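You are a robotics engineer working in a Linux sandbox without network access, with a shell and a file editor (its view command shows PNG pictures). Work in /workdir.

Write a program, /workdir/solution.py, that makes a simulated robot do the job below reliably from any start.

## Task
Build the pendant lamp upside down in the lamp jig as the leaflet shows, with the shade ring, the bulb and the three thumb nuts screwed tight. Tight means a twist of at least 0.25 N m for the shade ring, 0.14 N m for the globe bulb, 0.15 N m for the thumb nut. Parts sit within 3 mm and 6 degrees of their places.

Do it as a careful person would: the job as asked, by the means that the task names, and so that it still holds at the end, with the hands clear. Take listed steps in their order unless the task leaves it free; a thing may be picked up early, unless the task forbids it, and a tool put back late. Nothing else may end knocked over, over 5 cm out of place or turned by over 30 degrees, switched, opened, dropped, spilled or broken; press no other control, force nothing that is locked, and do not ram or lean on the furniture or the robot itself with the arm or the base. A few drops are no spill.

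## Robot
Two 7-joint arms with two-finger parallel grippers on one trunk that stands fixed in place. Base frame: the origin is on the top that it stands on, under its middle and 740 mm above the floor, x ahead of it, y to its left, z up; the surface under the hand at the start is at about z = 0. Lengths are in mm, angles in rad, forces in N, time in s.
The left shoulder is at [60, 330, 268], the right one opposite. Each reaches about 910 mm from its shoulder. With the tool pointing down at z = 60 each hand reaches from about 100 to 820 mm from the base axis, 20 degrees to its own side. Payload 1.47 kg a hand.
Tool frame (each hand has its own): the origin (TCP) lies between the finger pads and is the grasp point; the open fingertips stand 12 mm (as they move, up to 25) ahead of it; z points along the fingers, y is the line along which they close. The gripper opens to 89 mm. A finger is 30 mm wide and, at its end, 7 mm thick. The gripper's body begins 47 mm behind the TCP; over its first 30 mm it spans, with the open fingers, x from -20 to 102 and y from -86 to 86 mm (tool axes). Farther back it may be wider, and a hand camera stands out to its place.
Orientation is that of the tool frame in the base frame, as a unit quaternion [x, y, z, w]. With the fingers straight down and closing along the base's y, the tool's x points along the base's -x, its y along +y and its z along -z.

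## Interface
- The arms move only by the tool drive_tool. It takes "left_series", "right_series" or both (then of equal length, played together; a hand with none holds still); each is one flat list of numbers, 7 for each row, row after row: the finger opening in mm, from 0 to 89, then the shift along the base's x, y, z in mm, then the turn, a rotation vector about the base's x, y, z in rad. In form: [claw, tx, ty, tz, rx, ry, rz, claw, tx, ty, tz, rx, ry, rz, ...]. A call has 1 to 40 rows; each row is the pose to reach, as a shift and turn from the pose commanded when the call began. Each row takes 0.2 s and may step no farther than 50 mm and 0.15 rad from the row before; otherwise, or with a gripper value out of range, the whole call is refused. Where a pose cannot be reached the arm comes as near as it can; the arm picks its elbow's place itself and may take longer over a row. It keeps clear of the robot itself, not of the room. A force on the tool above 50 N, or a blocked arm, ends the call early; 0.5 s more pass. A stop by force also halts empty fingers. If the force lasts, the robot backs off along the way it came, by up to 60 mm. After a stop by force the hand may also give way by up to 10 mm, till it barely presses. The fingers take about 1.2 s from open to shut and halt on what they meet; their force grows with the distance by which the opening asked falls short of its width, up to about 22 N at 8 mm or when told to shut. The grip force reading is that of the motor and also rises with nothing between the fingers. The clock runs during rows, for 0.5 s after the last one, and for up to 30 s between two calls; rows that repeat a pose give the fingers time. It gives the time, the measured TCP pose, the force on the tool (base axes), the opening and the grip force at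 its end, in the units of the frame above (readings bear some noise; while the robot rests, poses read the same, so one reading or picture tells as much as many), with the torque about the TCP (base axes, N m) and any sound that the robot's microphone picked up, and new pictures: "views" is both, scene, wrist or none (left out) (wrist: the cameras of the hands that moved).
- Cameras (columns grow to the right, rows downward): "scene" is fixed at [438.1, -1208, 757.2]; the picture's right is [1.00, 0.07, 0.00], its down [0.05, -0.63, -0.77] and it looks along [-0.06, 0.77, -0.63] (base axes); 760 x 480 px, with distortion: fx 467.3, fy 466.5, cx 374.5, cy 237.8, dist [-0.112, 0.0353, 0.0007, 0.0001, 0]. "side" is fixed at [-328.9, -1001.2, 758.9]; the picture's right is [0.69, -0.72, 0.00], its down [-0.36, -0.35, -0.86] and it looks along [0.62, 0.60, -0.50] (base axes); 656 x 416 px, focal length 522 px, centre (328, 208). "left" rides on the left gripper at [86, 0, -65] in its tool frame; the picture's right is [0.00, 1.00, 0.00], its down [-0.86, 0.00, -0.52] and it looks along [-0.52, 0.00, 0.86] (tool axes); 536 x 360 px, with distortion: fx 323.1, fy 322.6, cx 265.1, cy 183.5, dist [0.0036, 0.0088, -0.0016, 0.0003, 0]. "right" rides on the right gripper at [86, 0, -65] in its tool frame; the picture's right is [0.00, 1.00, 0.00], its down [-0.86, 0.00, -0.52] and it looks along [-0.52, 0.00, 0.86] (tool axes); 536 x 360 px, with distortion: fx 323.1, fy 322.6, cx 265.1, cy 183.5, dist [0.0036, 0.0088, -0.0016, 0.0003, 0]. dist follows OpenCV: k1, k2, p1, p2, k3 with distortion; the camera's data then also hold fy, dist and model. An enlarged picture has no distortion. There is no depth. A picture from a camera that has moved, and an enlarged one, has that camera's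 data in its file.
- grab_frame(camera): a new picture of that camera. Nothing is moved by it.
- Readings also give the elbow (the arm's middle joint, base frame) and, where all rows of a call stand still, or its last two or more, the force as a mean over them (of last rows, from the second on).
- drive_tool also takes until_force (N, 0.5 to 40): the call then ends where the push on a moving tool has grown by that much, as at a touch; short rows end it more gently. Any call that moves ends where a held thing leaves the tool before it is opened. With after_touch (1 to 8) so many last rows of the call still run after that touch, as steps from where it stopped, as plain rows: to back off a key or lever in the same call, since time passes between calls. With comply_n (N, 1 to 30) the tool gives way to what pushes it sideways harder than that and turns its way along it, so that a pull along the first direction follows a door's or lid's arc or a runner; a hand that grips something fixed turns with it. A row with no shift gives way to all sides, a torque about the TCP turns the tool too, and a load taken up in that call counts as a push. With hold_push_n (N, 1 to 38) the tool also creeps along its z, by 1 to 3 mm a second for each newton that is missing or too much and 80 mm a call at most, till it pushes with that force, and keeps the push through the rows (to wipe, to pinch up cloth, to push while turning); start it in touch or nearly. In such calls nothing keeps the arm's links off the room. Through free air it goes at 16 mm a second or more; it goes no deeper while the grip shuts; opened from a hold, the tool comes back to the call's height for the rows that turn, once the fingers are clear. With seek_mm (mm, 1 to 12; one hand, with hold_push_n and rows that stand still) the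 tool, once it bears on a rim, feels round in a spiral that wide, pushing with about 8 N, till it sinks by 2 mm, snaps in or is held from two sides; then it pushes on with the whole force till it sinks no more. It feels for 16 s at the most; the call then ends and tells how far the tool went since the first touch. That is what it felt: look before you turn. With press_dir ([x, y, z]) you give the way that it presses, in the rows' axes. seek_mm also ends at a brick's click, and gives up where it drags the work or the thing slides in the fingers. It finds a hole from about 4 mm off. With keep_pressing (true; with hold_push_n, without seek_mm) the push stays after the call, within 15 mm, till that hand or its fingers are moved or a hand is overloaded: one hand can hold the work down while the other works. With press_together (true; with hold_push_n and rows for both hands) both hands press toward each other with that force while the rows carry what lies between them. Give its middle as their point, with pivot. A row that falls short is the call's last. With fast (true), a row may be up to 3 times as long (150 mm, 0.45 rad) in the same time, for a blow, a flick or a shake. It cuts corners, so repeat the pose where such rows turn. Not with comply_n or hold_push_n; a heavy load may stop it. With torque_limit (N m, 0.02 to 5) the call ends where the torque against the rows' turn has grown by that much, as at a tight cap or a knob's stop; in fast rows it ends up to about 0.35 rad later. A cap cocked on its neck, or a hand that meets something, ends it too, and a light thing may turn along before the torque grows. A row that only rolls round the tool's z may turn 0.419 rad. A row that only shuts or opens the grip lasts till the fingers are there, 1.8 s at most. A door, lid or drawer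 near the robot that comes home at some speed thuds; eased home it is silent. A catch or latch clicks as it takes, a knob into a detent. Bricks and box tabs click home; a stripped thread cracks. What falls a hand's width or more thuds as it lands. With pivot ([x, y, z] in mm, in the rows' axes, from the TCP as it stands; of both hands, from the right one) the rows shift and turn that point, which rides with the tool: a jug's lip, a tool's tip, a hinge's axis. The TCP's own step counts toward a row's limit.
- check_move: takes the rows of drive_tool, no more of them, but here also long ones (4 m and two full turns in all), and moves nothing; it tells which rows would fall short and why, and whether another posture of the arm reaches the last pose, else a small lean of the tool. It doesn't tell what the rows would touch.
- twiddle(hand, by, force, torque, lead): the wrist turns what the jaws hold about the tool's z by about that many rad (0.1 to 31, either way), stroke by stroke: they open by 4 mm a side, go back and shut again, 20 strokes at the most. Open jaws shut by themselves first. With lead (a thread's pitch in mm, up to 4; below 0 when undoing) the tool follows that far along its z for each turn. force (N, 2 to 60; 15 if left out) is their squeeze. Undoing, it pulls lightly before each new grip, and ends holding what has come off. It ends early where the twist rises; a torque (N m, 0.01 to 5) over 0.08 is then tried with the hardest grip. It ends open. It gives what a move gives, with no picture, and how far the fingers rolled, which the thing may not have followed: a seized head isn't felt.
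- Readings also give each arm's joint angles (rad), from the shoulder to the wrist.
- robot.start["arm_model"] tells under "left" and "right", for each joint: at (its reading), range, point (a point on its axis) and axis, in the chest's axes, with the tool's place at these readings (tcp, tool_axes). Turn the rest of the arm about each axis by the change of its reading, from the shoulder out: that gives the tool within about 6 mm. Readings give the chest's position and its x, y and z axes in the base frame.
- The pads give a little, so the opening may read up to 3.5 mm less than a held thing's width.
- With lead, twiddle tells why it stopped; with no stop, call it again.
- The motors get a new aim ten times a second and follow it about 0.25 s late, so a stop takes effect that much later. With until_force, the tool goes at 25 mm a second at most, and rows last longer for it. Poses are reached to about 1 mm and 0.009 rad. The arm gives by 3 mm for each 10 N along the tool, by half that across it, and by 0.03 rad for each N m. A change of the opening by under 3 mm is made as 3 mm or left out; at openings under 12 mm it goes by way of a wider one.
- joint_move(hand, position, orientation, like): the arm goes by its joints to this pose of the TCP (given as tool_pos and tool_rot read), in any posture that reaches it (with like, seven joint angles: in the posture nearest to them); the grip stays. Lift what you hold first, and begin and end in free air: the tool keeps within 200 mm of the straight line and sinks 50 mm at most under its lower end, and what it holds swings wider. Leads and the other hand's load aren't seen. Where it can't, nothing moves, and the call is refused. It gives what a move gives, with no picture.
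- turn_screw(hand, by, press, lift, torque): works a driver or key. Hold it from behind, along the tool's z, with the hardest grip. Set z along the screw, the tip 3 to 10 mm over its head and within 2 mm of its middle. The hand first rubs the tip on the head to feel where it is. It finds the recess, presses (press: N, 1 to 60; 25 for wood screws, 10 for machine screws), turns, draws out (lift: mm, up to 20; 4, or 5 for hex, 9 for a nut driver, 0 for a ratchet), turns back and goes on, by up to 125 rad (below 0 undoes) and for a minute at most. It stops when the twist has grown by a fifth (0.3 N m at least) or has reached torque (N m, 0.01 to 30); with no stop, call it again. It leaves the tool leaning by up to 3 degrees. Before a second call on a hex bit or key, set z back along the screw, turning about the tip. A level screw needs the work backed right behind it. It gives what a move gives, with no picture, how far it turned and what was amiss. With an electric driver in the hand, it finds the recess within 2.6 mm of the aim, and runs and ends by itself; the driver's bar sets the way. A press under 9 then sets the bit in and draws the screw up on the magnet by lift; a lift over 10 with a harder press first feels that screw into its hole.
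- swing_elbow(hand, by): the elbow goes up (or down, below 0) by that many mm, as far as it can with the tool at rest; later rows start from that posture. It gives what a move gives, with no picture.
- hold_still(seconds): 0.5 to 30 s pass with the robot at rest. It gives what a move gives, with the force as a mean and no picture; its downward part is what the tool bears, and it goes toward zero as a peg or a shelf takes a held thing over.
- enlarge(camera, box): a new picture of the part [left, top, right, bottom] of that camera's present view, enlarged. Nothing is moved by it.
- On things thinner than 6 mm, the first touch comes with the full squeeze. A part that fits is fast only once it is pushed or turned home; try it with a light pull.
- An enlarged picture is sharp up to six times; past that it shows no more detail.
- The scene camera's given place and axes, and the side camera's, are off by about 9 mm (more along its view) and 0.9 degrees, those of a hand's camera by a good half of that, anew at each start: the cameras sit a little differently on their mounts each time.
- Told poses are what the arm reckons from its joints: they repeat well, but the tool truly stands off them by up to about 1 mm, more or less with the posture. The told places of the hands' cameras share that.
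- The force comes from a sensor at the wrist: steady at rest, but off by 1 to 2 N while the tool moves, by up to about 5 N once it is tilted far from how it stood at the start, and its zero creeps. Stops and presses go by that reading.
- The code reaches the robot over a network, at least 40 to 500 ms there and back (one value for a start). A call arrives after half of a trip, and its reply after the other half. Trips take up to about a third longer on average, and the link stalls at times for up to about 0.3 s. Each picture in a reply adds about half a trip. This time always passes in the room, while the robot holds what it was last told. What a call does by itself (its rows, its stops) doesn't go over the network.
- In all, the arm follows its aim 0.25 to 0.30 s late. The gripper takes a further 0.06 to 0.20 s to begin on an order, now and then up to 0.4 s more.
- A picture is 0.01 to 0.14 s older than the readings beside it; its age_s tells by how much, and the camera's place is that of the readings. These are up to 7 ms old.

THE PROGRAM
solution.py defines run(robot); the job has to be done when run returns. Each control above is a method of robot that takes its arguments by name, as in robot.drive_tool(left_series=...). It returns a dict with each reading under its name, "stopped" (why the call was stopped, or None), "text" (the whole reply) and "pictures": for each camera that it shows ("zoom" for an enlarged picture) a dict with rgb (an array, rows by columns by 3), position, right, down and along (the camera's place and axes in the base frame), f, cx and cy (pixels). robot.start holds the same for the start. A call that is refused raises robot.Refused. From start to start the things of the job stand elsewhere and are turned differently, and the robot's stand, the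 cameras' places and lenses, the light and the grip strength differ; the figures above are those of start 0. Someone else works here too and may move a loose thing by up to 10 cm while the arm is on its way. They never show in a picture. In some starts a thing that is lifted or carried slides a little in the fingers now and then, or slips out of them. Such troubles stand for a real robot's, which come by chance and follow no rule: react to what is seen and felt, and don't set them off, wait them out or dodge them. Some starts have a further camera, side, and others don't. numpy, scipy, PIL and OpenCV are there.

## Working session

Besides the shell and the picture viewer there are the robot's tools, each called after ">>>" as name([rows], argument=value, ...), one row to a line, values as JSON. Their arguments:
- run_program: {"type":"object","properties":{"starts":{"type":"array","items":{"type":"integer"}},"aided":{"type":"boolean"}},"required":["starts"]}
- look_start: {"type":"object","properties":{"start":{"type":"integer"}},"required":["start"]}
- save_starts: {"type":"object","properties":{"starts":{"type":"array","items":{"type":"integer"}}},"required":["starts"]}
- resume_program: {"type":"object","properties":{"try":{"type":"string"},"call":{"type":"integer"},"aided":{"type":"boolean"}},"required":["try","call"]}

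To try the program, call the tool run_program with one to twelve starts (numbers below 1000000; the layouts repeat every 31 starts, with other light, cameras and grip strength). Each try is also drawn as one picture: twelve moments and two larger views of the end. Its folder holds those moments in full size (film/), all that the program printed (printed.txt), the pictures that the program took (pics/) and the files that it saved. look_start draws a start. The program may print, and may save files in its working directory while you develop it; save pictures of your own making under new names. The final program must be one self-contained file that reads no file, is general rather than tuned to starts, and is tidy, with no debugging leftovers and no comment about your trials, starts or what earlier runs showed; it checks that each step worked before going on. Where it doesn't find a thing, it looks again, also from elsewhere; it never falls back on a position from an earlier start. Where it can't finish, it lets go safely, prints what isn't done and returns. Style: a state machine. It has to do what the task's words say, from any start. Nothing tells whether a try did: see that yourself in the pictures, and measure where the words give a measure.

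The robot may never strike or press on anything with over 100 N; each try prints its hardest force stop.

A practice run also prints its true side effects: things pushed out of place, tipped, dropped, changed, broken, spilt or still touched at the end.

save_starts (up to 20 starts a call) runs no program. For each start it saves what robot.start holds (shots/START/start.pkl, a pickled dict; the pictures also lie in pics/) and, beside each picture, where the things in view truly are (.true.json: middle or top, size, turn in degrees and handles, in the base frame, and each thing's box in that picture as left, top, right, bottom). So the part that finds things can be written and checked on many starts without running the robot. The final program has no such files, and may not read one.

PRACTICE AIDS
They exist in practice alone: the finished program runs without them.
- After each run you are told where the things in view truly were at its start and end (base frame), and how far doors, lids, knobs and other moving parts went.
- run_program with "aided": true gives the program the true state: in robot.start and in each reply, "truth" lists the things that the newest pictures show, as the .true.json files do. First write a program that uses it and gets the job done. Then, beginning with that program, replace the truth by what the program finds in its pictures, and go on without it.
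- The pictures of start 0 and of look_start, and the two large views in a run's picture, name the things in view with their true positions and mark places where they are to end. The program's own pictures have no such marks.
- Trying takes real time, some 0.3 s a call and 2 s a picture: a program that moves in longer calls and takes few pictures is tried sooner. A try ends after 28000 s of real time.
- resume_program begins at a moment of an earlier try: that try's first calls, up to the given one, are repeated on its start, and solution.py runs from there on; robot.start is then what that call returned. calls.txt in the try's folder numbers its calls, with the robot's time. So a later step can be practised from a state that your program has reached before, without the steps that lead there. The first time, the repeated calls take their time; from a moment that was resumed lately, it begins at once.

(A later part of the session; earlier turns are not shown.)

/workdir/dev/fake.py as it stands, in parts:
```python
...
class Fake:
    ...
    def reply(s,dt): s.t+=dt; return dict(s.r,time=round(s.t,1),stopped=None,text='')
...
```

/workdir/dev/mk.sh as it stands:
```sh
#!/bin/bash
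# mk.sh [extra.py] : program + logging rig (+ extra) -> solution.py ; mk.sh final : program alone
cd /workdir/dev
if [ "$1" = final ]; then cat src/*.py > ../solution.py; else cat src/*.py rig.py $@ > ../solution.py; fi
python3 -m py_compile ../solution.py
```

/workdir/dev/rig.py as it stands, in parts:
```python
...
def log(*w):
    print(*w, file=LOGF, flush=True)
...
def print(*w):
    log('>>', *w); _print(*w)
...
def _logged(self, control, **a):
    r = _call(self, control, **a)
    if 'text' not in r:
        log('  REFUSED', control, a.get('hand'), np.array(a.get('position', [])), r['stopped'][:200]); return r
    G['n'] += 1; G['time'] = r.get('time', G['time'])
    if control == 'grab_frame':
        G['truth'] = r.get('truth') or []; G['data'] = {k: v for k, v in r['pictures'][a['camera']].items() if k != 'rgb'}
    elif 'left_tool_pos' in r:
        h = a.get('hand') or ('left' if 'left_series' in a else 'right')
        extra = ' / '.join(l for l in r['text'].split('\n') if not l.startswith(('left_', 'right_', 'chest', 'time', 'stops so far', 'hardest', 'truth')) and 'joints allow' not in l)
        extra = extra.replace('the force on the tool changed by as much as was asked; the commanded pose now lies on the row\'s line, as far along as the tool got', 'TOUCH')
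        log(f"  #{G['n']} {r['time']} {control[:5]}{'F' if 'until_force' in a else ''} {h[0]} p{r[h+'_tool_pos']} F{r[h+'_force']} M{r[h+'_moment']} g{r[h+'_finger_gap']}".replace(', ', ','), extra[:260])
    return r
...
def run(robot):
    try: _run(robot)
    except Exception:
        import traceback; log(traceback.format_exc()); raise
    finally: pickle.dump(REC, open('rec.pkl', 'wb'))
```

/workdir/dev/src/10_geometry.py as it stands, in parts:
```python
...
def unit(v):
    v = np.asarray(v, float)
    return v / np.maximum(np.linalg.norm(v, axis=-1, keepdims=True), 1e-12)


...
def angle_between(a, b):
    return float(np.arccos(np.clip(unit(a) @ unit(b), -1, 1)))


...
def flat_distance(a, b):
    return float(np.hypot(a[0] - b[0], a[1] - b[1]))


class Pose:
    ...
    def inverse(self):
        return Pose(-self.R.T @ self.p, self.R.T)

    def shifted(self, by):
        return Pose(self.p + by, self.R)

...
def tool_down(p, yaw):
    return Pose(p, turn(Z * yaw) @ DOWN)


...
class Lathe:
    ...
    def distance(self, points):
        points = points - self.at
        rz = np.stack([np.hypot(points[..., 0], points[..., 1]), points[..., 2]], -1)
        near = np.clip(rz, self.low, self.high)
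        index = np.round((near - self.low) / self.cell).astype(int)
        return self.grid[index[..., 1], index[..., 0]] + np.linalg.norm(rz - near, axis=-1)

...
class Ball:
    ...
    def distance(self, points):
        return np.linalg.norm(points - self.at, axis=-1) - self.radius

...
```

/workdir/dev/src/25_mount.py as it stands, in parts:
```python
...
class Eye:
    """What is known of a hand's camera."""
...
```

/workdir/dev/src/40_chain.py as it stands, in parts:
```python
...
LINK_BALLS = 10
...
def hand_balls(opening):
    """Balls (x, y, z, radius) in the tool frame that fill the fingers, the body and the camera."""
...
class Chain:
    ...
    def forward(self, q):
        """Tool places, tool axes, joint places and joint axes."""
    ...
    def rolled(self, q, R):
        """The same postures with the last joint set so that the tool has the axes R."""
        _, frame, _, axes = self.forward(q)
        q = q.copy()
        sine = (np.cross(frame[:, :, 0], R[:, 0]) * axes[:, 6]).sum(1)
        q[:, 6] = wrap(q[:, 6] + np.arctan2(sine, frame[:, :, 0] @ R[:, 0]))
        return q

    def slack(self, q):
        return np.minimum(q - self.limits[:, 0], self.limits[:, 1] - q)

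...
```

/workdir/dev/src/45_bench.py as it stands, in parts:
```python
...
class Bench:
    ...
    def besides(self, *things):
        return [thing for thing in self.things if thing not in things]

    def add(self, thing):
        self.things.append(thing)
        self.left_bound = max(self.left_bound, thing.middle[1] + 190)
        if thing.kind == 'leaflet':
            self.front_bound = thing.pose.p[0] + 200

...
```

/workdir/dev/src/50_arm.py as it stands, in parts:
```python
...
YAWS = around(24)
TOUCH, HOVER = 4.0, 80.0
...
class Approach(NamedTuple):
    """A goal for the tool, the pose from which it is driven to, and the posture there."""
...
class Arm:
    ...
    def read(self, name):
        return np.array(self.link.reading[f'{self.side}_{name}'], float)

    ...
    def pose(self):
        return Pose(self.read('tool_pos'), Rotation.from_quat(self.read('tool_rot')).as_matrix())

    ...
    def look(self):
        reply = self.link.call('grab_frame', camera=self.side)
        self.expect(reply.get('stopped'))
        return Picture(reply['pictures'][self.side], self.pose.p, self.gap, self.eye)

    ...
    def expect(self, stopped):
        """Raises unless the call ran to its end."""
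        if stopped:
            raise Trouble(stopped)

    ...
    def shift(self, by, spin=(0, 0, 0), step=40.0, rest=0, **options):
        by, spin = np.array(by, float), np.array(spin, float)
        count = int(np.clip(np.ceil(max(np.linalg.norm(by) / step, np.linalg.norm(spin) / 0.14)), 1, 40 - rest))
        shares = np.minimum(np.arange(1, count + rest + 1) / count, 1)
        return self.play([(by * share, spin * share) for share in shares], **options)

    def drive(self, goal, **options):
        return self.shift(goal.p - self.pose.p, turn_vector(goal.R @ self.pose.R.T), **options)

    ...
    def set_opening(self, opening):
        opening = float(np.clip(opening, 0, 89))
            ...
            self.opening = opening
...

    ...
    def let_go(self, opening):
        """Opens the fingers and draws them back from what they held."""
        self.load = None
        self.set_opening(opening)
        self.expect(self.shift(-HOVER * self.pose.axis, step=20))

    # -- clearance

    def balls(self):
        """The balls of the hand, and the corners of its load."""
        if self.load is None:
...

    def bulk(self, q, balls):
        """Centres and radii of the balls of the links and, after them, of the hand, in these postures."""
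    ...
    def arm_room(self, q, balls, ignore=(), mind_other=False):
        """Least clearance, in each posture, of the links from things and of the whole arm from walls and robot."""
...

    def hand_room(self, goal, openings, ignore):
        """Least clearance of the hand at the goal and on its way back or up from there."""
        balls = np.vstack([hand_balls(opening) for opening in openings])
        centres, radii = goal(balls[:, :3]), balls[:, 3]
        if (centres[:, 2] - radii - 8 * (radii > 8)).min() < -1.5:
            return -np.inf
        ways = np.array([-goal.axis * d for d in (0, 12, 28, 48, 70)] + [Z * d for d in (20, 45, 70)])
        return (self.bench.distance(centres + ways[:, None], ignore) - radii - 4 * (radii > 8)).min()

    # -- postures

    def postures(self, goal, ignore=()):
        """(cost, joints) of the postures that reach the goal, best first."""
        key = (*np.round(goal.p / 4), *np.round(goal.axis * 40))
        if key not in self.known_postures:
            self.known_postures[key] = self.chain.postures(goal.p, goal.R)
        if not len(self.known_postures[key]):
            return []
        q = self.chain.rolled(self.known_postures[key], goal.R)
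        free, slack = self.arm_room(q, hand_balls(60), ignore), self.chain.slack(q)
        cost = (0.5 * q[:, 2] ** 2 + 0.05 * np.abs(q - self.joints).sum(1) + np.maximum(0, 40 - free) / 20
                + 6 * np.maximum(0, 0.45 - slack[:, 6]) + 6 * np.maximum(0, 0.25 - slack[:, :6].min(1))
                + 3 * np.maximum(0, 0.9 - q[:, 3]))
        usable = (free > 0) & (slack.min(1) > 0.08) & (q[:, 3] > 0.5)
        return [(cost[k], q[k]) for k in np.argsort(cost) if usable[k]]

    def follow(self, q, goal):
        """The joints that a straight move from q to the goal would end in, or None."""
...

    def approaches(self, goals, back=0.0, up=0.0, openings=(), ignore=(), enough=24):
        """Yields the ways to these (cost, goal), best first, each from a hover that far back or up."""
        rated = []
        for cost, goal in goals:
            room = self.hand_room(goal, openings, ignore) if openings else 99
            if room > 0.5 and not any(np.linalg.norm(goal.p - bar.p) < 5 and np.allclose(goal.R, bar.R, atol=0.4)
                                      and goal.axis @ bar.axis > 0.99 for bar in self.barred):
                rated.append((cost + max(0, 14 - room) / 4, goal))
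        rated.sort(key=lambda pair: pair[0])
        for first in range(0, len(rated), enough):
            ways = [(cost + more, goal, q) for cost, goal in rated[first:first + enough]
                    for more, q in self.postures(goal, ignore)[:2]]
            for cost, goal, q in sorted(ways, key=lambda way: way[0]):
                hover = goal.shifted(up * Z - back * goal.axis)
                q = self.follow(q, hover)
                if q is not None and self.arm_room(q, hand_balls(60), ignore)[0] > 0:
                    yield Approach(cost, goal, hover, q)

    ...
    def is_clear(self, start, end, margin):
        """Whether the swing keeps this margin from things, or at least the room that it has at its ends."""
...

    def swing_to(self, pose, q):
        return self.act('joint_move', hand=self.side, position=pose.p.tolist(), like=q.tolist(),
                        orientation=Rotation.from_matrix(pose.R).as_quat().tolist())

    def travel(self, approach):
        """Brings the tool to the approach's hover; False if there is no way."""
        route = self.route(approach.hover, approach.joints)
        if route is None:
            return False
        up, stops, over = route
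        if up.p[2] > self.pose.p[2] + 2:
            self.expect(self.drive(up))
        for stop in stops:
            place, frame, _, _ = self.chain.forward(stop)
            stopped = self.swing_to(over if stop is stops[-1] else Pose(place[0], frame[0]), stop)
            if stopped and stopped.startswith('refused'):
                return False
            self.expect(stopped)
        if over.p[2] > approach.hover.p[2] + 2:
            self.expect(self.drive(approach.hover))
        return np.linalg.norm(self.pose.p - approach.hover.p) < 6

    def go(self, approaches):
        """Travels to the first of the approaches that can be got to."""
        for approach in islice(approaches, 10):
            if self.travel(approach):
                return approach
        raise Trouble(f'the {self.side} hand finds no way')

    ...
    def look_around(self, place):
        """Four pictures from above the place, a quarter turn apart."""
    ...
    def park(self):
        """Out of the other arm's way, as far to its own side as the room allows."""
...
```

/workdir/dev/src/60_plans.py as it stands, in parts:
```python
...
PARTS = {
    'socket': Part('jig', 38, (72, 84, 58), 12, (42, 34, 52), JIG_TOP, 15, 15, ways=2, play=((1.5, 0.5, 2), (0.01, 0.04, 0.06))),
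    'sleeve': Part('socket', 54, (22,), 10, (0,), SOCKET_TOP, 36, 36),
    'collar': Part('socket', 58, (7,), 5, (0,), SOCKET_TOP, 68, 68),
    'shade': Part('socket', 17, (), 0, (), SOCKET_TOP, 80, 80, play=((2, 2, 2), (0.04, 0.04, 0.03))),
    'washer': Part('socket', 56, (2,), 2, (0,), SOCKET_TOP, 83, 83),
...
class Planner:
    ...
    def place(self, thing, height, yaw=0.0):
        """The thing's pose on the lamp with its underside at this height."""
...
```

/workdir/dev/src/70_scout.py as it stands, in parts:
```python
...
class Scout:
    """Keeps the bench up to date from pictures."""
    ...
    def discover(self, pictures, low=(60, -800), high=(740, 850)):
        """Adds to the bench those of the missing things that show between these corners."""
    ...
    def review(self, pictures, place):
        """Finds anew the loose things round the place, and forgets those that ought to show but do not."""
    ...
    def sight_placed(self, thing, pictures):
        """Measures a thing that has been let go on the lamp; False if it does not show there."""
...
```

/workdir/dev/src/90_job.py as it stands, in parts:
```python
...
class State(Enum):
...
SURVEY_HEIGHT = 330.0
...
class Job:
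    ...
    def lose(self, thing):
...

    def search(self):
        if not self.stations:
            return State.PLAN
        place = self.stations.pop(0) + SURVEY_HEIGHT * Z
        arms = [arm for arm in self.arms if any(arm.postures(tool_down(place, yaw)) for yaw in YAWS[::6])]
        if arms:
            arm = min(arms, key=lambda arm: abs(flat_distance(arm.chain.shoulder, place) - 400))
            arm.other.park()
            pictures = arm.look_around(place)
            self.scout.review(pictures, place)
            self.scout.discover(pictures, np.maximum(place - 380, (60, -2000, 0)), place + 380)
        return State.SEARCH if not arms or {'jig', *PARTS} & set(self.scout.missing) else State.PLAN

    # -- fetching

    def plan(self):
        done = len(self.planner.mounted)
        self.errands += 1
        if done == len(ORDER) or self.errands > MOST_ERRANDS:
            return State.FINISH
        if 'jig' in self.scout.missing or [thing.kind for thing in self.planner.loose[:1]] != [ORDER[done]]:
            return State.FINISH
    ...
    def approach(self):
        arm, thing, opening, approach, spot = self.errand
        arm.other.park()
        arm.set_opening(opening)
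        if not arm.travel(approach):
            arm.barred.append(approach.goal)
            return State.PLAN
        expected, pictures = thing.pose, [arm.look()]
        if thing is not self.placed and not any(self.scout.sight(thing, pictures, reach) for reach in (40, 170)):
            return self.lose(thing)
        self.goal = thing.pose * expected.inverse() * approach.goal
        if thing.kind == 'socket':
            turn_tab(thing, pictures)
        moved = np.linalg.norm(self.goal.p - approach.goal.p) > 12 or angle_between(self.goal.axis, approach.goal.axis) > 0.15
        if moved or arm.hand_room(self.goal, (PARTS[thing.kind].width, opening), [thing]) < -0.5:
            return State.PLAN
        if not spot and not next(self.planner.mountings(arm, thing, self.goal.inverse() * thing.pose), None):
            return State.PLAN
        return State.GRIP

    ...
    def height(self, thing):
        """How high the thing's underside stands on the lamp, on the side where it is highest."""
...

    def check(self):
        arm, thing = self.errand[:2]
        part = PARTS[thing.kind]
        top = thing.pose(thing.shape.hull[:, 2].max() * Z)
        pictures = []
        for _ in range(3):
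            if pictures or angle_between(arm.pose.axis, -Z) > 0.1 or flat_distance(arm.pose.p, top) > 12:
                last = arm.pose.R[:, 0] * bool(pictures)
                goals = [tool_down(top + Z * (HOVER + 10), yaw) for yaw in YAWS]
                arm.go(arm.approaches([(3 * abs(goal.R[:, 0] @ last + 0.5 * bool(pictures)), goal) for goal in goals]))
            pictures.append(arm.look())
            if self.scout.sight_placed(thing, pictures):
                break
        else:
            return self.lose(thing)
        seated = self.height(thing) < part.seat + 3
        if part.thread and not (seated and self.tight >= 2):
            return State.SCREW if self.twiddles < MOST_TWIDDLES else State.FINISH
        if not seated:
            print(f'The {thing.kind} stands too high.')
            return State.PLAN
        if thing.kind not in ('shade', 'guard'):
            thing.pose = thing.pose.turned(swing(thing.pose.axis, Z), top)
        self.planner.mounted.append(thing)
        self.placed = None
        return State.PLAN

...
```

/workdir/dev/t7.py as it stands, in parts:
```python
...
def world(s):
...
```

```bash
cd /workdir && cat > dev/dry.py <<'E'
# kinematic dry run of the whole state machine with perception stubbed out
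exec(open('/workdir/dev/t7.py').read())
class Sim(Fake):
    def drive_tool(s,**kw):
        r=Fake.drive_tool(s,**kw); j=s.job
        for h in('left','right'):
            if j.errand and j.errand.arm.side==h:
                w=PARTS[j.errand.thing.kind].width
                if s.r[h+'_finger_gap']<w-4 and j.errand.arm.opening<w-4: s.r[h+'_finger_gap']=r[h+'_finger_gap']=w-1
        return r
    def twiddle(s,hand,**kw):
        t=s.job.errand.thing; d=s.job.height(t)-PARTS[t.kind].seat
        Fake.drive_tool(s,**{hand+'_series':[PARTS[t.kind].width+8,0,0,-d,0,0,0]})
        return dict(s.reply(30),stopped='rose to the torque asked for')
Arm.look=lambda self:None
Scout.sight=lambda *a:True; Scout.sight_load=lambda *a:None; Scout.sight_seat=lambda *a:True
def sp(self,t,p):
    P=PARTS[t.kind]; rel=self.planner.place(t,0).inverse()*t.pose
    if rel.p[2]<P.seat: t.pose=self.planner.place(t,P.seat,rel.yaw)
    return True
Scout.sight_placed=sp; Scout.review=lambda *a:None
def turn_tab(*a): pass
Eye.calibrate=lambda *a:None
def survey(self):
    for arm,y in((self.right,-560),(self.left,330),(self.right,-250)): arm.look_around((360,y,330))
    self.right.park(); self.left.look_around((360,60,330))
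    for t in world(S): self.bench.add(t)
    return State.PLAN
Job.survey=survey; Scout.discover=lambda *a:None
for S in [int(a) for a in sys.argv[1:]]:
    t0=time.time(); r=Sim(S); j=r.job=Job(r); print('START',S); j.run(); print(S,'errands',j.errands,'sim',round(r.t),'cpu',round(time.time()-t0),'barred',[len(a.barred) for a in j.arms],flush=True)
E
(python3 dev/dry.py 0 4 10 > /tmp/a.txt 2>&1 & python3 dev/dry.py 1 9 16 > /tmp/b.txt 2>&1; wait); cut -c1-200 /tmp/a.txt /tmp/b.txt | uniq -c | head -80
```

```text
      1 START 0
      1 The lamp is built.
      1 0 errands 16 sim 835 cpu 47 barred [0, 0]
      1 START 4
      3 ALIGN: the right hand finds no way
      6 CHECK: the right hand finds no way
      1 FAKE: falls short right [404.98  39.66 618.8 ]
      1 FAKE: falls short right [404.98  32.39 633.06]
      1 FAKE: falls short right [404.98  25.13 647.31]
      1 FAKE: falls short right [404.98  17.87 661.57]
      1 FAKE: falls short right [404.98  10.6  675.82]
      1 CHECK: the right hand finds no way
      1 FAKE: falls short right [401.38   4.04 617.8 ]
      1 FAKE: falls short right [403.1   -4.1  635.99]
      1 FAKE: falls short right [404.82 -12.24 654.17]
      1 CHECK: the right hand finds no way
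      1 FAKE: falls short right [354.38 -11.6  630.51]
      1 FAKE: falls short right [356.34 -17.41 645.29]
      1 FAKE: falls short right [358.29 -23.22 660.07]
      1 FAKE: falls short right [360.25 -29.03 674.85]
      1 CHECK: the right hand finds no way
      1 FAKE: falls short right [329.14 -14.97 615.88]
      1 FAKE: falls short right [333.67 -20.81 634.46]
      1 FAKE: falls short right [338.2  -26.65 653.04]
      1 FAKE: falls short right [342.74 -32.49 671.63]
      1 CHECK: the right hand finds no way
      1 FAKE: falls short right [300.01 -18.26 601.29]
      1 FAKE: falls short right [305.63 -21.58 615.9 ]
      1 FAKE: falls short right [311.24 -24.9  630.51]
      1 FAKE: falls short right [316.86 -28.22 645.12]
      1 FAKE: falls short right [322.48 -31.54 659.73]
      1 CHECK: the right hand finds no way
      1 FAKE: falls short right [266.91 -37.01 620.72]
      1 FAKE: falls short right [275.61 -39.94 638.49]
      1 FAKE: falls short right [284.32 -42.86 656.26]
      1 FAKE: falls short right [293.02 -45.79 674.02]
      1 CHECK: the right hand finds no way
      1 FAKE: falls short right [266.82 -30.68 587.48]
      1 FAKE: falls short right [275.94 -32.16 600.55]
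      1 FAKE: falls short right [285.06 -33.63 613.62]
      1 FAKE: falls short right [294.17 -35.11 626.68]
      1 FAKE: falls short right [303.29 -36.58 639.75]
      1 CHECK: the right hand finds no way
      1 FAKE: falls short right [267.26 -41.88 591.71]
      1 FAKE: falls short right [277.69 -42.62 603.82]
      1 FAKE: falls short right [288.13 -43.37 615.93]
      1 FAKE: falls short right [298.56 -44.11 628.04]
      1 FAKE: falls short right [308.99 -44.85 640.14]
      1 CHECK: the right hand finds no way
      1 FAKE: falls short right [274.09 -57.6  594.35]
      1 FAKE: falls short right [288.64 -57.82 608.07]
      1 FAKE: falls short right [303.19 -58.04 621.8 ]
      1 FAKE: falls short right [317.74 -58.26 635.52]
      1 CHECK: the right hand finds no way
      1 FAKE: falls short right [281.12 -88.52 596.76]
      1 FAKE: falls short right [297.05 -88.32 608.86]
      1 FAKE: falls short right [312.97 -88.13 620.96]
      1 FAKE: falls short right [328.9  -87.93 633.06]
      1 CHECK: the right hand finds no way
      1 FAKE: falls short right [ 305.18 -119.85  612.94]
      1 FAKE: falls short right [ 321.93 -119.65  623.88]
      1 FAKE: falls short right [ 338.67 -119.44  634.81]
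      1 FAKE: falls short right [ 355.42 -119.24  645.75]
      1 CHECK: the right hand finds no way
      1 FAKE: falls short right [ 310.28 -140.97  601.54]
      1 FAKE: falls short right [ 323.97 -141.21  609.8 ]
      1 FAKE: falls short right [ 337.67 -141.45  618.07]
      1 FAKE: falls short right [ 351.37 -141.69  626.33]
      1 FAKE: falls short right [ 365.07 -141.93  634.6 ]
      1 CHECK: the right hand finds no way
      1 FAKE: falls short right [ 335.42 -172.66  610.38]
      1 FAKE: falls short right [ 353.1  -172.93  619.73]
      1 FAKE: falls short right [ 370.78 -173.2   629.08]
      1 FAKE: falls short right [ 388.46 -173.47  638.43]
      1 CHECK: the right hand finds no way
      1 FAKE: falls short right [ 349.02 -204.07  607.05]
      1 FAKE: falls short right [ 367.12 -204.27  615.56]
      1 FAKE: falls short right [ 385.22 -204.46  624.06]
      1 FAKE: falls short right [ 403.32 -204.66  632.57]
      1 CHECK: the right hand finds no way
```

```bash
cd /workdir && grep -v "FAKE\|CHECK" /tmp/a.txt /tmp/b.txt | cut -c1-160| uniq -c | head -30; python3 - <<'E'
p='/workdir/dev/dry.py'; s=open(p).read()
s=s.replace("for S in [int","""if os.environ.get('V'):
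    def wrapst(n):
        f=getattr(Job,n)
        def g(self):
            e=self.errand; print('  ',n,e and (e.arm.side,e.thing.kind,e.spot and e.spot.p,e.arm.pose.p.round(),e.arm.joints)); return f(self)
        setattr(Job,n,g)
    for n in('approach','align','set_aside','check','recover','screw'): wrapst(n)
for S in [int""")
open(p,'w').write(s)
E
V=1 timeout 100 python3 dev/dry.py 4 2>&1 | grep -v FAKE | head -36 | cut -c1-200
```

```text
      1 /tmp/a.txt:START 0
      1 /tmp/a.txt:The lamp is built.
      1 /tmp/a.txt:0 errands 16 sim 835 cpu 47 barred [0, 0]
      1 /tmp/a.txt:START 4
      3 /tmp/a.txt:ALIGN: the right hand finds no way
      1 /tmp/a.txt:Not done: bulb, guard, nut, nut, nut.
      1 /tmp/a.txt:4 errands 13 sim 522 cpu 67 barred [0, 0]
      1 /tmp/a.txt:START 10
      1 /tmp/a.txt:The lamp is built.
      1 /tmp/a.txt:10 errands 18 sim 888 cpu 37 barred [0, 0]
      1 /tmp/b.txt:START 1
      1 /tmp/b.txt:The lamp is built.
      1 /tmp/b.txt:1 errands 18 sim 843 cpu 35 barred [1, 0]
      1 /tmp/b.txt:START 9
      1 /tmp/b.txt:The lamp is built.
      1 /tmp/b.txt:9 errands 19 sim 887 cpu 45 barred [1, 0]
      1 /tmp/b.txt:START 16
      1 /tmp/b.txt:The lamp is built.
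      1 /tmp/b.txt:16 errands 19 sim 865 cpu 48 barred [1, 1]
START 4
   approach ('left', 'socket', None, array([360.,  60., 330.]), array([ 0.73, -0.26,  0.  ,  2.01,  0.  ,  1.38,  2.36]))
   align ('left', 'socket', None, array([172.,  73., 120.]), array([ 0.93,  0.09, -0.  ,  2.32,  0.28,  1.43,  0.28]))
   check ('left', 'socket', None, array([464., 286., 152.]), array([ 0.01,  0.46, -0.01,  1.69,  0.18,  1.71,  0.22]))
   approach ('left', 'sleeve', None, array([405., 270., 204.]), array([ 0.17, -0.38,  0.  ,  2.49,  0.  ,  1.03,  0.17]))
   align ('left', 'sleeve', None, array([243., 481.,  76.]), array([-0.68, -0.3 ,  0.  ,  2.81, -0.01,  0.9 , -0.03]))
   check ('left', 'sleeve', None, array([421., 266., 162.]), array([ 0.18, -0.05,  0.  ,  2.27, -0.02,  1.19, -0.06]))
   approach ('right', 'collar', None, array([ 276., -667.,  370.]), array([-1.  , -0.26,  0.  ,  1.9 ,  0.  ,  1.5 , -2.31]))
   align ('right', 'collar', None, array([153., 257.,  67.]), array([ 1.21,  0.8 , -0.04,  1.42, -2.44, -0.7 , -1.38]))
ALIGN: the right hand finds no way
   recover ('right', 'collar', None, array([153., 257.,  67.]), array([ 1.21,  0.8 , -0.04,  1.42, -2.44, -0.7 , -1.38]))
   align ('right', 'collar', None, array([160., 244., 103.]), array([ 1.21,  0.72, -0.06,  1.46, -2.46, -0.75, -1.37]))
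ALIGN: the right hand finds no way
   recover ('right', 'collar', None, array([160., 244., 103.]), array([ 1.21,  0.72, -0.06,  1.46, -2.46, -0.75, -1.37]))
   align ('right', 'collar', None, array([168., 231., 139.]), array([ 1.21,  0.64, -0.08,  1.48, -2.48, -0.81, -1.34]))
ALIGN: the right hand finds no way
   recover ('right', 'collar', None, array([168., 231., 139.]), array([ 1.21,  0.64, -0.08,  1.48, -2.48, -0.81, -1.34]))
   set_aside ('right', 'collar', None, array([175., 218., 175.]), array([ 1.2 ,  0.57, -0.1 ,  1.48, -2.5 , -0.87, -1.32]))
   approach ('right', 'collar', None, array([168.,  87.,  92.]), array([ 1.59,  0.13, -0.37,  2.32, -2.76, -0.19, -0.41]))
   align ('right', 'collar', None, array([180., 128.,  62.]), array([ 1.31,  0.27,  0.  ,  2.22, -0.  ,  0.64, -0.5 ]))
   check ('right', 'collar', None, array([405., 270., 182.]), array([ 1.05,  0.93,  0.  ,  0.79, -0.  ,  1.43, -0.52]))
   approach ('left', 'washer', array([300.  , 467.85,   0.  ]), array([276., 667., 370.]), array([-1.  , -0.26,  0.  ,  1.9 , -0.  ,  1.5 , -0.21]))
   set_aside ('left', 'washer', array([300.  , 467.85,   0.  ]), array([420., 408.,  76.]), array([-0.21, -0.05,  0.  ,  2.6 ,  0.  ,  0.59, -0.28]))
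   approach ('left', 'ring', array([360.  ,  47.85,   0.  ]), array([300., 468.,  96.]), array([-0.52, -0.45,  0.  ,  2.89,  0.  ,  0.7 , -0.33]))
   set_aside ('left', 'ring', array([360.  ,  47.85,   0.  ]), array([518., 270.,  64.]), array([ 0.13,  0.24,  0.  ,  2.27,  0.  ,  0.63, -0.25]))
   approach ('left', 'nut', array([240.  , 127.85,   0.  ]), array([360.,  48., 100.]), array([ 0.75,  0.02, -0.  ,  2.43,  0.  ,  0.69, -0.15]))
   set_aside ('left', 'nut', array([240.  , 127.85,   0.  ]), array([341., 217.,  67.]), array([ 0.38, -0.24,  0.  ,  2.83,  0.  ,  0.55, -2.58]))
   approach ('right', 'nut', array([260.  ,  47.85,   0.  ]), array([ 276., -667.,  370.]), array([-1.  , -0.26,  0.  ,  1.9 ,  0.  ,  1.5 , -0.48]))
   set_aside ('right', 'nut', array([260.  ,  47.85,   0.  ]), array([333., 280.,  70.]), array([ 1.22,  0.81,  0.01,  1.36, -0.32,  0.94, -1.65]))
   approach ('left', 'shade', None, array([276., 667., 370.]), array([-1.  , -0.26,  0.  ,  1.9 ,  0.  ,  1.5 , -2.31]))
   align ('left', 'shade', None, array([453., 600., 109.]), array([-0.34,  0.24,  0.01,  2.22, -0.99,  0.95, -2.46]))
   check ('left', 'shade', None, array([365., 121., 220.]), array([ 0.89,  0.02,  0.06,  2.12, -0.55,  1.54, -2.28]))
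   approach ('left', 'washer', None, array([405., 270., 276.]), array([ 0.17, -0.43,  0.  ,  2.32,  0.  ,  1.25, -2.18]))
   align ('left', 'washer', None, array([300., 468.,  61.]), array([-0.52, -0.31,  0.  ,  2.92,  0.  ,  0.53, -2.42]))
   check ('left', 'washer', None, array([405., 270., 196.]), array([ 0.17, -0.37,  0.  ,  2.5 ,  0.  ,  1.01, -2.45]))
   approach ('left', 'ring', None, array([405., 270., 196.]), array([ 0.17, -0.37,  0.  ,  2.5 ,  0.  ,  1.01, -2.45]))
```

```bash
cd /workdir && python3 - <<'E'
p='/workdir/dev/src/50_arm.py'; s=open(p).read()
s=s.replace("                + 3 * np.maximum(0, 0.9 - q[:, 3]))","                + 4 * np.maximum(0, 1.3 - q[:, 3]) + 3 * np.clip(0.35 - q[:, 5], 0, 0.5))")
s=s.replace('''        self.set_opening(opening)
        self.expect(self.shift(-HOVER * self.pose.axis, step=20))
''','''        self.set_opening(opening)
        if self.pose.p[2] < 290:
            self.expect(self.shift(-HOVER * self.pose.axis, step=20))
''')
open(p,'w').write(s)
p='/workdir/dev/src/90_job.py'; s=open(p).read()
old=s[s.index("    def search(self):"):s.index("    # -- fetching")]
new='''    def arm_over(self, place):
        """The arm that best gets above the place, if any does."""
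        costs = {arm: min([cost for yaw in YAWS[::4] for cost, _ in arm.postures(tool_down(place, yaw))], default=np.inf)
                 + arm.parked for arm in self.arms}
        arm = min(costs, key=costs.get)
        return arm if costs[arm] < np.inf else None

    def search(self):
        if not self.stations:
            return State.PLAN
        place = self.stations.pop(0) + SURVEY_HEIGHT * Z
        arm = self.arm_over(place)
        if arm:
            arm.other.park()
            pictures = arm.look_around(place)
            self.scout.review(pictures, place)
            self.scout.discover(pictures, np.maximum(place - 380, (60, -2000, 0)), place + 380)
        return State.SEARCH if not arm or {'jig', *PARTS} & set(self.scout.missing) else State.PLAN

'''
s=s.replace(old,new)
old=s[s.index("    def check(self):"):s.index("        seated = self.height(thing)")]
new='''    def look_down_on(self, top, afresh):
        """A picture from above this point; if asked for afresh, from another side than the last."""
        arm, place = self.errand.arm, top + Z * (HOVER + 10)
        if afresh or angle_between(arm.pose.axis, -Z) > 0.1 or flat_distance(arm.pose.p, top) > 12:
            last, arm = arm.pose.R[:, 0], self.arm_over(place) or arm
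            self.errand = self.errand._replace(arm=arm)
            arm.other.park()
            goals = [tool_down(place, yaw) for yaw in YAWS]
            arm.go(arm.approaches([(3 * afresh * abs(goal.R[:, 0] @ last + 0.5), goal) for goal in goals]))
        return arm.look()

    def check(self):
        thing, pictures = self.errand.thing, []
        part, top = PARTS[thing.kind], thing.pose(thing.shape.hull[:, 2].max() * Z)
        for _ in range(3):
            pictures.append(self.look_down_on(top, bool(pictures)))
            if self.scout.sight_placed(thing, pictures):
                break
        else:
            return self.lose(thing)
'''
s=s.replace(old,new)
open(p,'w').write(s)
E
(python3 dev/dry.py $(seq 0 2 30) > /tmp/a.txt 2>&1 & python3 dev/dry.py $(seq 1 2 30) > /tmp/b.txt 2>&1; wait) & sleep 570; cat /tmp/a.txt /tmp/b.txt | grep -v "^START\|lamp is built" | cut -c1-160 | uniq -c | head -70
```

```text
      1 0 errands 17 sim 841 cpu 47 barred [1, 0]
      1 2 errands 17 sim 832 cpu 32 barred [0, 0]
      1 4 errands 17 sim 867 cpu 55 barred [0, 0]
      1 APPROACH: the left hand finds no way
      3 SEARCH: the left hand finds no way
      1 ALIGN: the right hand finds no way
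      1 6 errands 20 sim 897 cpu 49 barred [1, 0]
      1 SET_ASIDE: the left hand finds no way
      2 SET_ASIDE: the right hand finds no way
      1 8 errands 20 sim 887 cpu 42 barred [0, 2]
      1 10 errands 19 sim 882 cpu 38 barred [1, 0]
      1 12 errands 14 sim 773 cpu 27 barred [0, 0]
      2 ALIGN: the right hand finds no way
      1 14 errands 15 sim 815 cpu 40 barred [0, 0]
      1 16 errands 19 sim 866 cpu 43 barred [1, 1]
      1 18 errands 17 sim 806 cpu 37 barred [2, 0]
      1 ALIGN: the left hand finds no way
      1 20 errands 17 sim 854 cpu 42 barred [0, 0]
      1 Not done: washer, ring, bulb, guard, nut, nut, nut.
      1 22 errands 11 sim 260 cpu 41 barred [1, 1]
      3 ALIGN: the right hand finds no way
      1 24 errands 17 sim 815 cpu 40 barred [2, 0]
      1 1 errands 28 sim 878 cpu 41 barred [9, 1]
      1 Not done: washer, ring, bulb, guard, nut, nut, nut.
      1 3 errands 13 sim 270 cpu 40 barred [2, 2]
      1 5 errands 17 sim 845 cpu 48 barred [0, 0]
      1 7 errands 18 sim 874 cpu 46 barred [0, 0]
      1 9 errands 19 sim 886 cpu 46 barred [1, 0]
      1 11 errands 18 sim 865 cpu 39 barred [1, 0]
      6 ALIGN: the right hand finds no way
     10 SET_ASIDE: the right hand finds no way
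      1 13 errands 17 sim 869 cpu 47 barred [0, 0]
      1 15 errands 15 sim 797 cpu 31 barred [0, 0]
      1 17 errands 15 sim 798 cpu 35 barred [0, 0]
      1 19 errands 21 sim 903 cpu 45 barred [1, 1]
      1 21 errands 17 sim 861 cpu 37 barred [0, 0]
      1 23 errands 17 sim 828 cpu 35 barred [1, 0]
      2 ALIGN: the right hand finds no way
      1 25 errands 14 sim 780 cpu 36 barred [0, 0]
      1 Not done: washer, ring, bulb, guard, nut, nut, nut.
      1 27 errands 15 sim 214 cpu 42 barred [4, 4]
```

```bash
cd /workdir && python3 - <<'E'
p='/workdir/dev/dry.py'; s=open(p).read()
s=s.replace("for S in [int","""if os.environ.get('R'):
    _route=Arm.route
    def why(self,a,b):
        sh=np.linspace(0,1,30)[:,None]; q=a+(b-a)*sh; balls=self.balls(); c,r=self.bulk(q,balls); c,r=c[:,LINK_BALLS:],r[LINK_BALLS:]
        d={t.kind:(t.distance(c)-r).min() for t in self.bench.besides(self.load)}; k=min(d,key=d.get)
        room=(np.minimum(self.bench.distance(c,[self.load]),c[...,2])-r).min(1); fr=self.arm_room(q,balls,[self.load],mind_other=True); f2=self.arm_room(q,balls,[self.load])
        return f'[{k} room {room[0]:.0f}/{room.min():.0f}/{room[-1]:.0f} arm {fr[0]:.0f}/{fr.min():.0f}/{fr[-1]:.0f} solo {f2.min():.0f}]'
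    seen=set()
    def route(self,goal,q):
        r=_route(self,goal,q); key=(self.side,*self.pose.p.round(-1))
        if r is None and key not in seen:
            seen.add(key); now=self.pose; out=f'NOROUTE {self.side} {self.load and self.load.kind} {now.p.round()}->{goal.p.round()} q0 {self.joints} q1 {q}'
            for height in np.arange(min(now.p[2],goal.p[2]),430,25):
                up,over=(pose.shifted(Z*max(0,height-pose.p[2])) for pose in(now,goal)); a,b=self.follow(self.joints,up),self.follow(q,over)
                if a is None or b is None: out+=f'\\n    h{height:.0f} follow {a is not None} {b is not None}'; break
                last=(height,a,b)
                if self.is_clear(a,b,20): break
            h,a,b=last; out+=f'\\n    h{h:.0f} up {self.is_clear(self.joints,a,None)}{why(self,self.joints,a)} swing {self.is_clear(a,b,20)}{why(self,a,b)} down {self.is_clear(b,q,None)}{why(self,b,q)}'
            print(out)
        return r
    Arm.route=route
for S in [int""")
open(p,'w').write(s)
E
cat /tmp/a.txt /tmp/b.txt | grep "^\(26\|28\|30\|29\) "; (R=1 python3 dev/dry.py 22 8 14 6 > /tmp/a.txt 2>&1 & R=1 python3 dev/dry.py 3 13 1 27 > /tmp/b.txt 2>&1; wait); for f in a b; do awk '/^START/{n=0} /^NOROUTE/{n++} n<=2' /tmp/$f.txt | grep -v "finds no way" | cut -c1-260 | sed 's/  */ /g'; done
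```

```text
26 errands 13 sim 327 cpu 48 barred [1, 0]
28 errands 16 sim 833 cpu 43 barred [0, 0]
30 errands 18 sim 881 cpu 50 barred [0, 0]
29 errands 19 sim 817 cpu 56 barred [3, 0]
START 22
NOROUTE left None [ 405. -130. 276.]->[380. 43. 116.] q0 [ 0.93 0.34 0. 1.46 -0. 1.34 0.4 ] q1 [-0.65 0.21 1.39 2.34 -0.29 0.78 -2.8 ]
 h241 up True[shade room 84/84/84 arm 45/45/45 solo 45] swing True[shade room 84/22/52 arm 45/45/45 solo 45] down False[shade room 52/-5/6 arm 45/45/45 solo 45]
NOROUTE right None [ 276. -667. 370.]->[380. 43. 116.] q0 [-1. -0.26 0. 1.9 -0. 1.5 -2.31] q1 [ 1.15 0.23 -0.3 2.12 0.09 0.81 -1.73]
 h216 up True[guard room 84/84/84 arm 45/45/45 solo 45] swing True[shade room 84/30/30 arm 45/45/45 solo 45] down False[shade room 30/-1/6 arm 45/45/45 solo 45]
Not done: washer, ring, bulb, guard, nut, nut, nut.
22 errands 11 sim 260 cpu 45 barred [1, 1]
START 8
NOROUTE left ring [444. 38. 67.]->[209. -13. 82.] q0 [ 0.58 0.38 -0.01 2.03 0.28 0.91 0.76] q1 [ 1.09 -0.02 -0.03 2.54 0.41 0.7 1.11]
 h242 up False[shade room 27/1/46 arm 45/45/45 solo 45] swing True[shade room 46/34/84 arm 45/45/45 solo 45] down True[shade room 84/34/41 arm 45/45/45 solo 45]
NOROUTE right bulb [ 249. -175. 74.]->[ 351. -366. 89.] q0 [ 1.85 -0.72 -0.99 2.9 -1.07 1.15 -0.61] q1 [ 0.02 -0.15 0.01 2.63 -0.3 0.94 -0.56]
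 h224 up False[shade room 14/-13/31 arm 17/17/45 solo 17] swing True[shade room 31/31/77 arm 45/45/45 solo 45] down True[shade room 77/18/43 arm 45/45/45 solo 45]
START 14
NOROUTE right bulb [ 324. -315. 70.]->[ 401. -130. 243.] q0 [-1.98 0.43 1.33 2.72 0.53 0.96 -2.52] q1 [ 0.39 -0.49 0.22 2.56 -0.15 0.76 -2.45]
 h420 up False[shade room 40/0/84 arm 45/45/45 solo 45] swing False[shade room 84/-6/84 arm 45/45/45 solo 45] down True[socket room 84/60/60 arm 45/45/45 solo 45]
NOROUTE right bulb [ 322. -340. 95.]->[ 401. -130. 243.] q0 [-2.15 0.35 1.45 2.67 0.52 1.11 -2.52] q1 [ 0.39 -0.49 0.22 2.56 -0.15 0.76 -2.45]
 h420 up True[shade room 66/28/84 arm 45/45/45 solo 45] swing False[shade room 84/-7/84 arm 45/45/45 solo 45] down True[socket room 84/60/60 arm 45/45/45 solo 45]
START 6
NOROUTE left None [ 289. -306. 110.]->[ 235. -251. 72.] q0 [ 1.07 0.87 0.27 1.12 -0.22 1.18 -2.61] q1 [ 1.12 0.5 0.28 2.1 -2.17 0.69 2.5 ]
 h272 follow False True
 h247 up True[shade room 37/23/74 arm 43/43/45 solo 43] swing False[shade room 74/70/71 arm 45/-10/-10 solo -10] down True[shade room 71/25/49 arm -10/-10/27 solo -10]
NOROUTE left bulb [ 289. -306. 74.]->[ 300. -335. 89.] q0 [ 1.07 0.91 0.26 1.16 -0.23 1.1 -2.61] q1 [ 1.11 1.07 0.26 0.82 -0.24 1.28 -0.23]
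 h174 follow True False
 h149 up True[shade room 35/30/32 arm 43/43/43 solo 43] swing False[shade room 32/32/74 arm 43/5/45 solo 5] down True[shade room 74/55/55 arm 45/45/45 solo 45]
START 3
NOROUTE left None [ 405. -130. 276.]->[329. 38. 116.] q0 [ 0.93 0.34 0. 1.46 -0. 1.34 2.5 ] q1 [ 0.83 -0.06 0. 2.47 -0. 0.74 0.88]
 h216 up True[shade room 84/84/84 arm 45/45/45 solo 45] swing True[shade room 84/26/32 arm 45/45/45 solo 45] down False[shade room 32/-10/0 arm 45/45/45 solo 45]
NOROUTE right None [ 276. -667. 370.]->[329. 38. 116.] q0 [-1. -0.26 0. 1.9 -0. 1.5 -1.26] q1 [ 0.94 0.11 0. 2.26 -0. 0.77 -2.25]
 h241 up True[bulb room 84/84/84 arm 45/45/45 solo 45] swing True[shade room 84/43/51 arm 45/45/45 solo 45] down False[shade room 51/-8/0 arm 45/45/45 solo 45]
Not done: washer, ring, bulb, guard, nut, nut, nut.
3 errands 13 sim 270 cpu 43 barred [2, 2]
START 13
NOROUTE right bulb [ 402. -360. 70.]->[ 401. -129. 243.] q0 [-2.04 0.54 1.39 2.74 0.94 0.61 -2.5 ] q1 [ 0.42 -0.43 0.22 2.49 -0.25 0.86 -2.1 ]
 h420 up True[block room 9/9/84 arm 45/45/45 solo 45] swing False[shade room 84/-12/84 arm 45/45/45 solo 45] down True[socket room 84/60/60 arm 45/45/45 solo 45]
NOROUTE right bulb [ 388. -382. 95.]->[ 401. -129. 243.] q0 [-2.3 0.44 1.57 2.74 0.88 0.77 -2.45] q1 [ 0.42 -0.43 0.22 2.49 -0.25 0.86 -2.1 ]
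 h420 up True[block room 37/37/84 arm 45/45/45 solo 45] swing False[shade room 84/-9/84 arm 45/45/45 solo 45] down True[socket room 84/60/60 arm 45/45/45 solo 45]
```

```bash
cd /workdir && python3 - <<'E'
p='/workdir/dev/src/50_arm.py'; s=open(p).read()
old=s[s.index("    def hand_room("):s.index("    # -- postures")]
new='''    def hand_room(self, goal, hover, openings, ignore):
        """Least clearance of the hand at the goal, on its way back or up from there, and above the hover."""
        balls = np.vstack([hand_balls(opening) for opening in openings])
        centres, radii = goal(balls[:, :3]), balls[:, 3]
        if (centres[:, 2] - radii - 8 * (radii > 8)).min() < -1.5:
            return -np.inf
        ways = np.array([-goal.axis * d for d in (0, 12, 28, 48, 70)] + [Z * 20, Z * 45]
                        + [hover.p - goal.p + Z * d for d in (0, 25, 50, 75, 100)])
        return (self.bench.distance(centres + ways[:, None], ignore) - radii - 4 * (radii > 8)).min()

'''
s=s.replace(old,new)
old=s[s.index("    def approaches("):s.index("    def swing_to(")]
new='''    def is_barred(self, goal):
        return any(np.linalg.norm(goal.p - bar.p) < 5 and np.allclose(goal.R, bar.R, atol=0.4) and goal.axis @ bar.axis > 0.99
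                   for bar in self.barred)

    def approaches(self, goals, back=0.0, up=0.0, openings=(), ignore=(), enough=24):
        """Yields the ways to these (cost, goal), best first, each from a hover that far back or up."""
        rated = []
        for cost, goal in goals:
            hover = goal.shifted(up * Z - back * goal.axis)
            room = self.hand_room(goal, hover, openings, ignore) if openings else 99
            if room > 0.5 and not self.is_barred(goal):
                rated.append((cost + max(0, 14 - room) / 4, goal, hover))
        rated.sort(key=lambda way: way[0])
        for first in range(0, len(rated), enough):
            ways = [(cost + more, goal, hover, q) for cost, goal, hover in rated[first:first + enough]
                    for more, q in self.postures(goal, ignore)[:2]]
            for cost, goal, hover, q in sorted(ways, key=lambda way: way[0]):
                q = self.follow(q, hover)
                if q is not None and self.arm_room(q, hand_balls(60), ignore)[0] > 0:
                    yield Approach(cost, goal, hover, q)

    # -- travel

    def clearances(self, q):
        """In each posture: the room of hand and load among the things, and that of the arm in the room."""
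        balls = self.balls()
        centres, radii = self.bulk(q, balls)
        centres, radii = centres[:, LINK_BALLS:], radii[LINK_BALLS:]
        room = (np.minimum(self.bench.distance(centres, [self.load]), centres[..., 2]) - radii).min(1)
        return room, self.arm_room(q, balls, [self.load], mind_other=True)

    def can_swing(self, start, end):
        """Whether a move by the joints stays near the straight line, clear of all, and the shade about level."""
        shares = np.linspace(0, 1, int(4 + np.abs(end - start).max() / 0.04))[:, None]
        q = start + (end - start) * shares
        place, frame, _, _ = self.chain.forward(q)
        if np.linalg.norm(place - place[0] - (place[-1] - place[0]) * shares, axis=1).max() > 190:
            return False
        if place[:, 2].min() < place[[0, -1], 2].min() - 45:
            return False
        if self.load is not None and self.load.kind == 'shade' and (frame @ self.grasp.axis)[:, 2].min() < np.cos(0.4):
            return False
        room, free = self.clearances(q)
        return room.min() > 20 and free.min() > min(10, free[0] - 3, max(free[-1] - 3, 0))

    def ascent(self, pose, q, back=0.0):
        """The poses and joints on a way back and then straight up, for as far as it is free."""
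        corner = pose.shifted(-back * pose.axis)
        poses = [pose.shifted(-d * pose.axis) for d in np.arange(0, back, 15)]
        first, joints = len(poses), []
        poses += [corner.shifted(Z * d) for d in np.arange(0, max(420 - corner.p[2], 1), 15)]
        for pose in poses:
            q = self.follow(q, pose) if joints else q
            if q is None:
                break
            joints.append(q)
        room, free = self.clearances(np.array(joints))
        blocked = (room < min(3, room[0] - 1.5)) | (free < min(0, free[0] - 3))
        return list(zip(poses, joints))[first:blocked.argmax() if blocked.any() else None]

    def waypoints(self, *poses):
        """Postures high up, in front of the shoulder and toward these poses, by way of which a swing may go."""
        shoulder, found = self.chain.shoulder * (X + Y), []
        for pose, place in product(poses, [shoulder + 400 * X, *(pose.p * (X + Y) for pose in poses)]):
            reach = np.clip(flat_distance(place, shoulder), 330, 520)
            q = self.chain.postures(shoulder + reach * unit(place - shoulder) + 350 * Z, pose.R)
            found += list(self.chain.rolled(q, pose.R)) if len(q) else []
        return sorted((q for q in found if self.chain.slack(q).min() > 0.08), key=lambda q: abs(q[2]) + abs(q[4]) / 2)[:24]

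    def route(self, goal, q):
        """The lowest way to the goal: (straight legs, postures to swing to, the pose that those end in)."""
        def stage(stages, height):
            return next((stage for stage in stages if stage[0].p[2] >= height), stages[-1])

        descent = self.ascent(goal, q)
        ascents = [stages for stages in (self.ascent(self.pose, self.joints, back) for back in (0, 45, 90)) if stages]
        for stages in ascents:
            for height in np.arange(min(stages[0][0].p[2], goal.p[2]), 420, 15):
                (up, start), (over, end) = stage(stages, height), stage(descent, height)
                if self.can_swing(start, end):
                    return [stages[0][0], up], [end], over
        waypoints = self.waypoints(self.pose, goal)
        for stages, height in product(ascents, (260, 340, 420)):
            (up, start), (over, end) = stage(stages, height), stage(descent, height)
            firsts = [way for way in waypoints if self.can_swing(start, way)][:6]
            lasts = [way for way in waypoints if firsts and self.can_swing(way, end)][:6]
            for first, last in sorted(product(firsts, lasts), key=lambda pair: pair[0] is not pair[1]):
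                if first is last or self.can_swing(first, last):
                    return [stages[0][0], up], [first, end] if first is last else [first, last, end], over
        return None

'''
s=s.replace(old,new)
s=s.replace('''        up, stops, over = route
        if up.p[2] > self.pose.p[2] + 2:
            self.expect(self.drive(up))
''','''        legs, stops, over = route
        for leg in legs:
            if np.linalg.norm(leg.p - self.pose.p) > 3:
                self.expect(self.drive(leg))
''')
s=s.replace("for approach in islice(approaches, 10):","for approach in islice(approaches, 8):")
open(p,'w').write(s)
p='/workdir/dev/src/90_job.py'; s=open(p).read()
s=s.replace("        if moved or arm.hand_room(self.goal, (PARTS[thing.kind].width, opening), [thing]) < -0.5:","        if moved or arm.hand_room(self.goal, approach.hover, (PARTS[thing.kind].width, opening), [thing]) < -0.5:")
open(p,'w').write(s)
p='/workdir/dev/dry.py'; s=open(p).read()
old=s[s.index("if os.environ.get('R')"):s.index("for S in [int")]
new='''_route=Arm.route; seen=set(); VIA=[0]
def route(self,goal,q):
    r=_route(self,goal,q); key=(self.side,*self.pose.p.round(-1))
    if r and len(r[1])>1: VIA[0]+=1
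    if r is None and key not in seen:
        seen.add(key); d=self.ascent(goal,q); a=[self.ascent(self.pose,self.joints,b) for b in(0,45,90)]
        print(f'NOROUTE {self.side} {self.load and self.load.kind} {self.pose.p.round()}->{goal.p.round()} q0 {self.joints} q1 {q} tops',[round(x[-1][0].p[2]) if x else None for x in a+[d]],np.array(self.clearances(np.array([a[0][-1][1],d[-1][1]]))).round().tolist())
    return r
Arm.route=route
'''
s=s.replace(old,new).replace("'barred',","'via',VIA,'barred',")
open(p,'w').write(s)
E
cat > dev/dryall.sh <<'E'
cd /workdir; (python3 dev/dry.py $(seq 0 2 30) > /tmp/a.txt 2>&1 & python3 dev/dry.py $(seq 1 2 30) > /tmp/b.txt 2>&1; wait)
cat /tmp/a.txt /tmp/b.txt | grep -v "^START\|lamp is built" | sed 's/  */ /g' | cut -c1-240 | uniq -c | head -90
E
(python3 dev/dry.py 22 8 14 6 26 > /tmp/a.txt 2>&1 & python3 dev/dry.py 3 13 1 27 > /tmp/b.txt 2>&1; wait);  cat /tmp/a.txt /tmp/b.txt | grep -v "^START\|lamp is built" | sed 's/  */ /g' | cut -c1-240 | uniq -c | head -60
```

```text
      1 22 errands 18 sim 886 cpu 74 via [1] barred [0, 0]
      1 8 errands 17 sim 867 cpu 52 via [3] barred [0, 0]
      1 14 errands 15 sim 824 cpu 46 via [5] barred [0, 0]
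      1 NOROUTE left None [ 289. -306. 110.]->[ 235. -251. 72.] q0 [ 1.07 0.87 0.27 1.12 -0.22 1.18 -2.61] q1 [ 1.12 0.5 0.28 2.1 -2.17 0.69 2.5 ] tops [260, 260, 260, 102] [[84.0, 57.0], [45.0, 1.0]]
      1 6 errands 18 sim 860 cpu 66 via [7] barred [1, 0]
      1 26 errands 16 sim 836 cpu 51 via [9] barred [0, 0]
      1 3 errands 17 sim 860 cpu 64 via [0] barred [0, 0]
      1 13 errands 15 sim 804 cpu 51 via [0] barred [0, 0]
      1 1 errands 17 sim 857 cpu 49 via [1] barred [0, 0]
      1 27 errands 16 sim 836 cpu 60 via [2] barred [0, 0]
```

```bash
cd /workdir
dev/mk.sh && (nohup bash dev/dryall.sh > /tmp/dryall.txt 2>&1 &)
```

```text
(no output)
```

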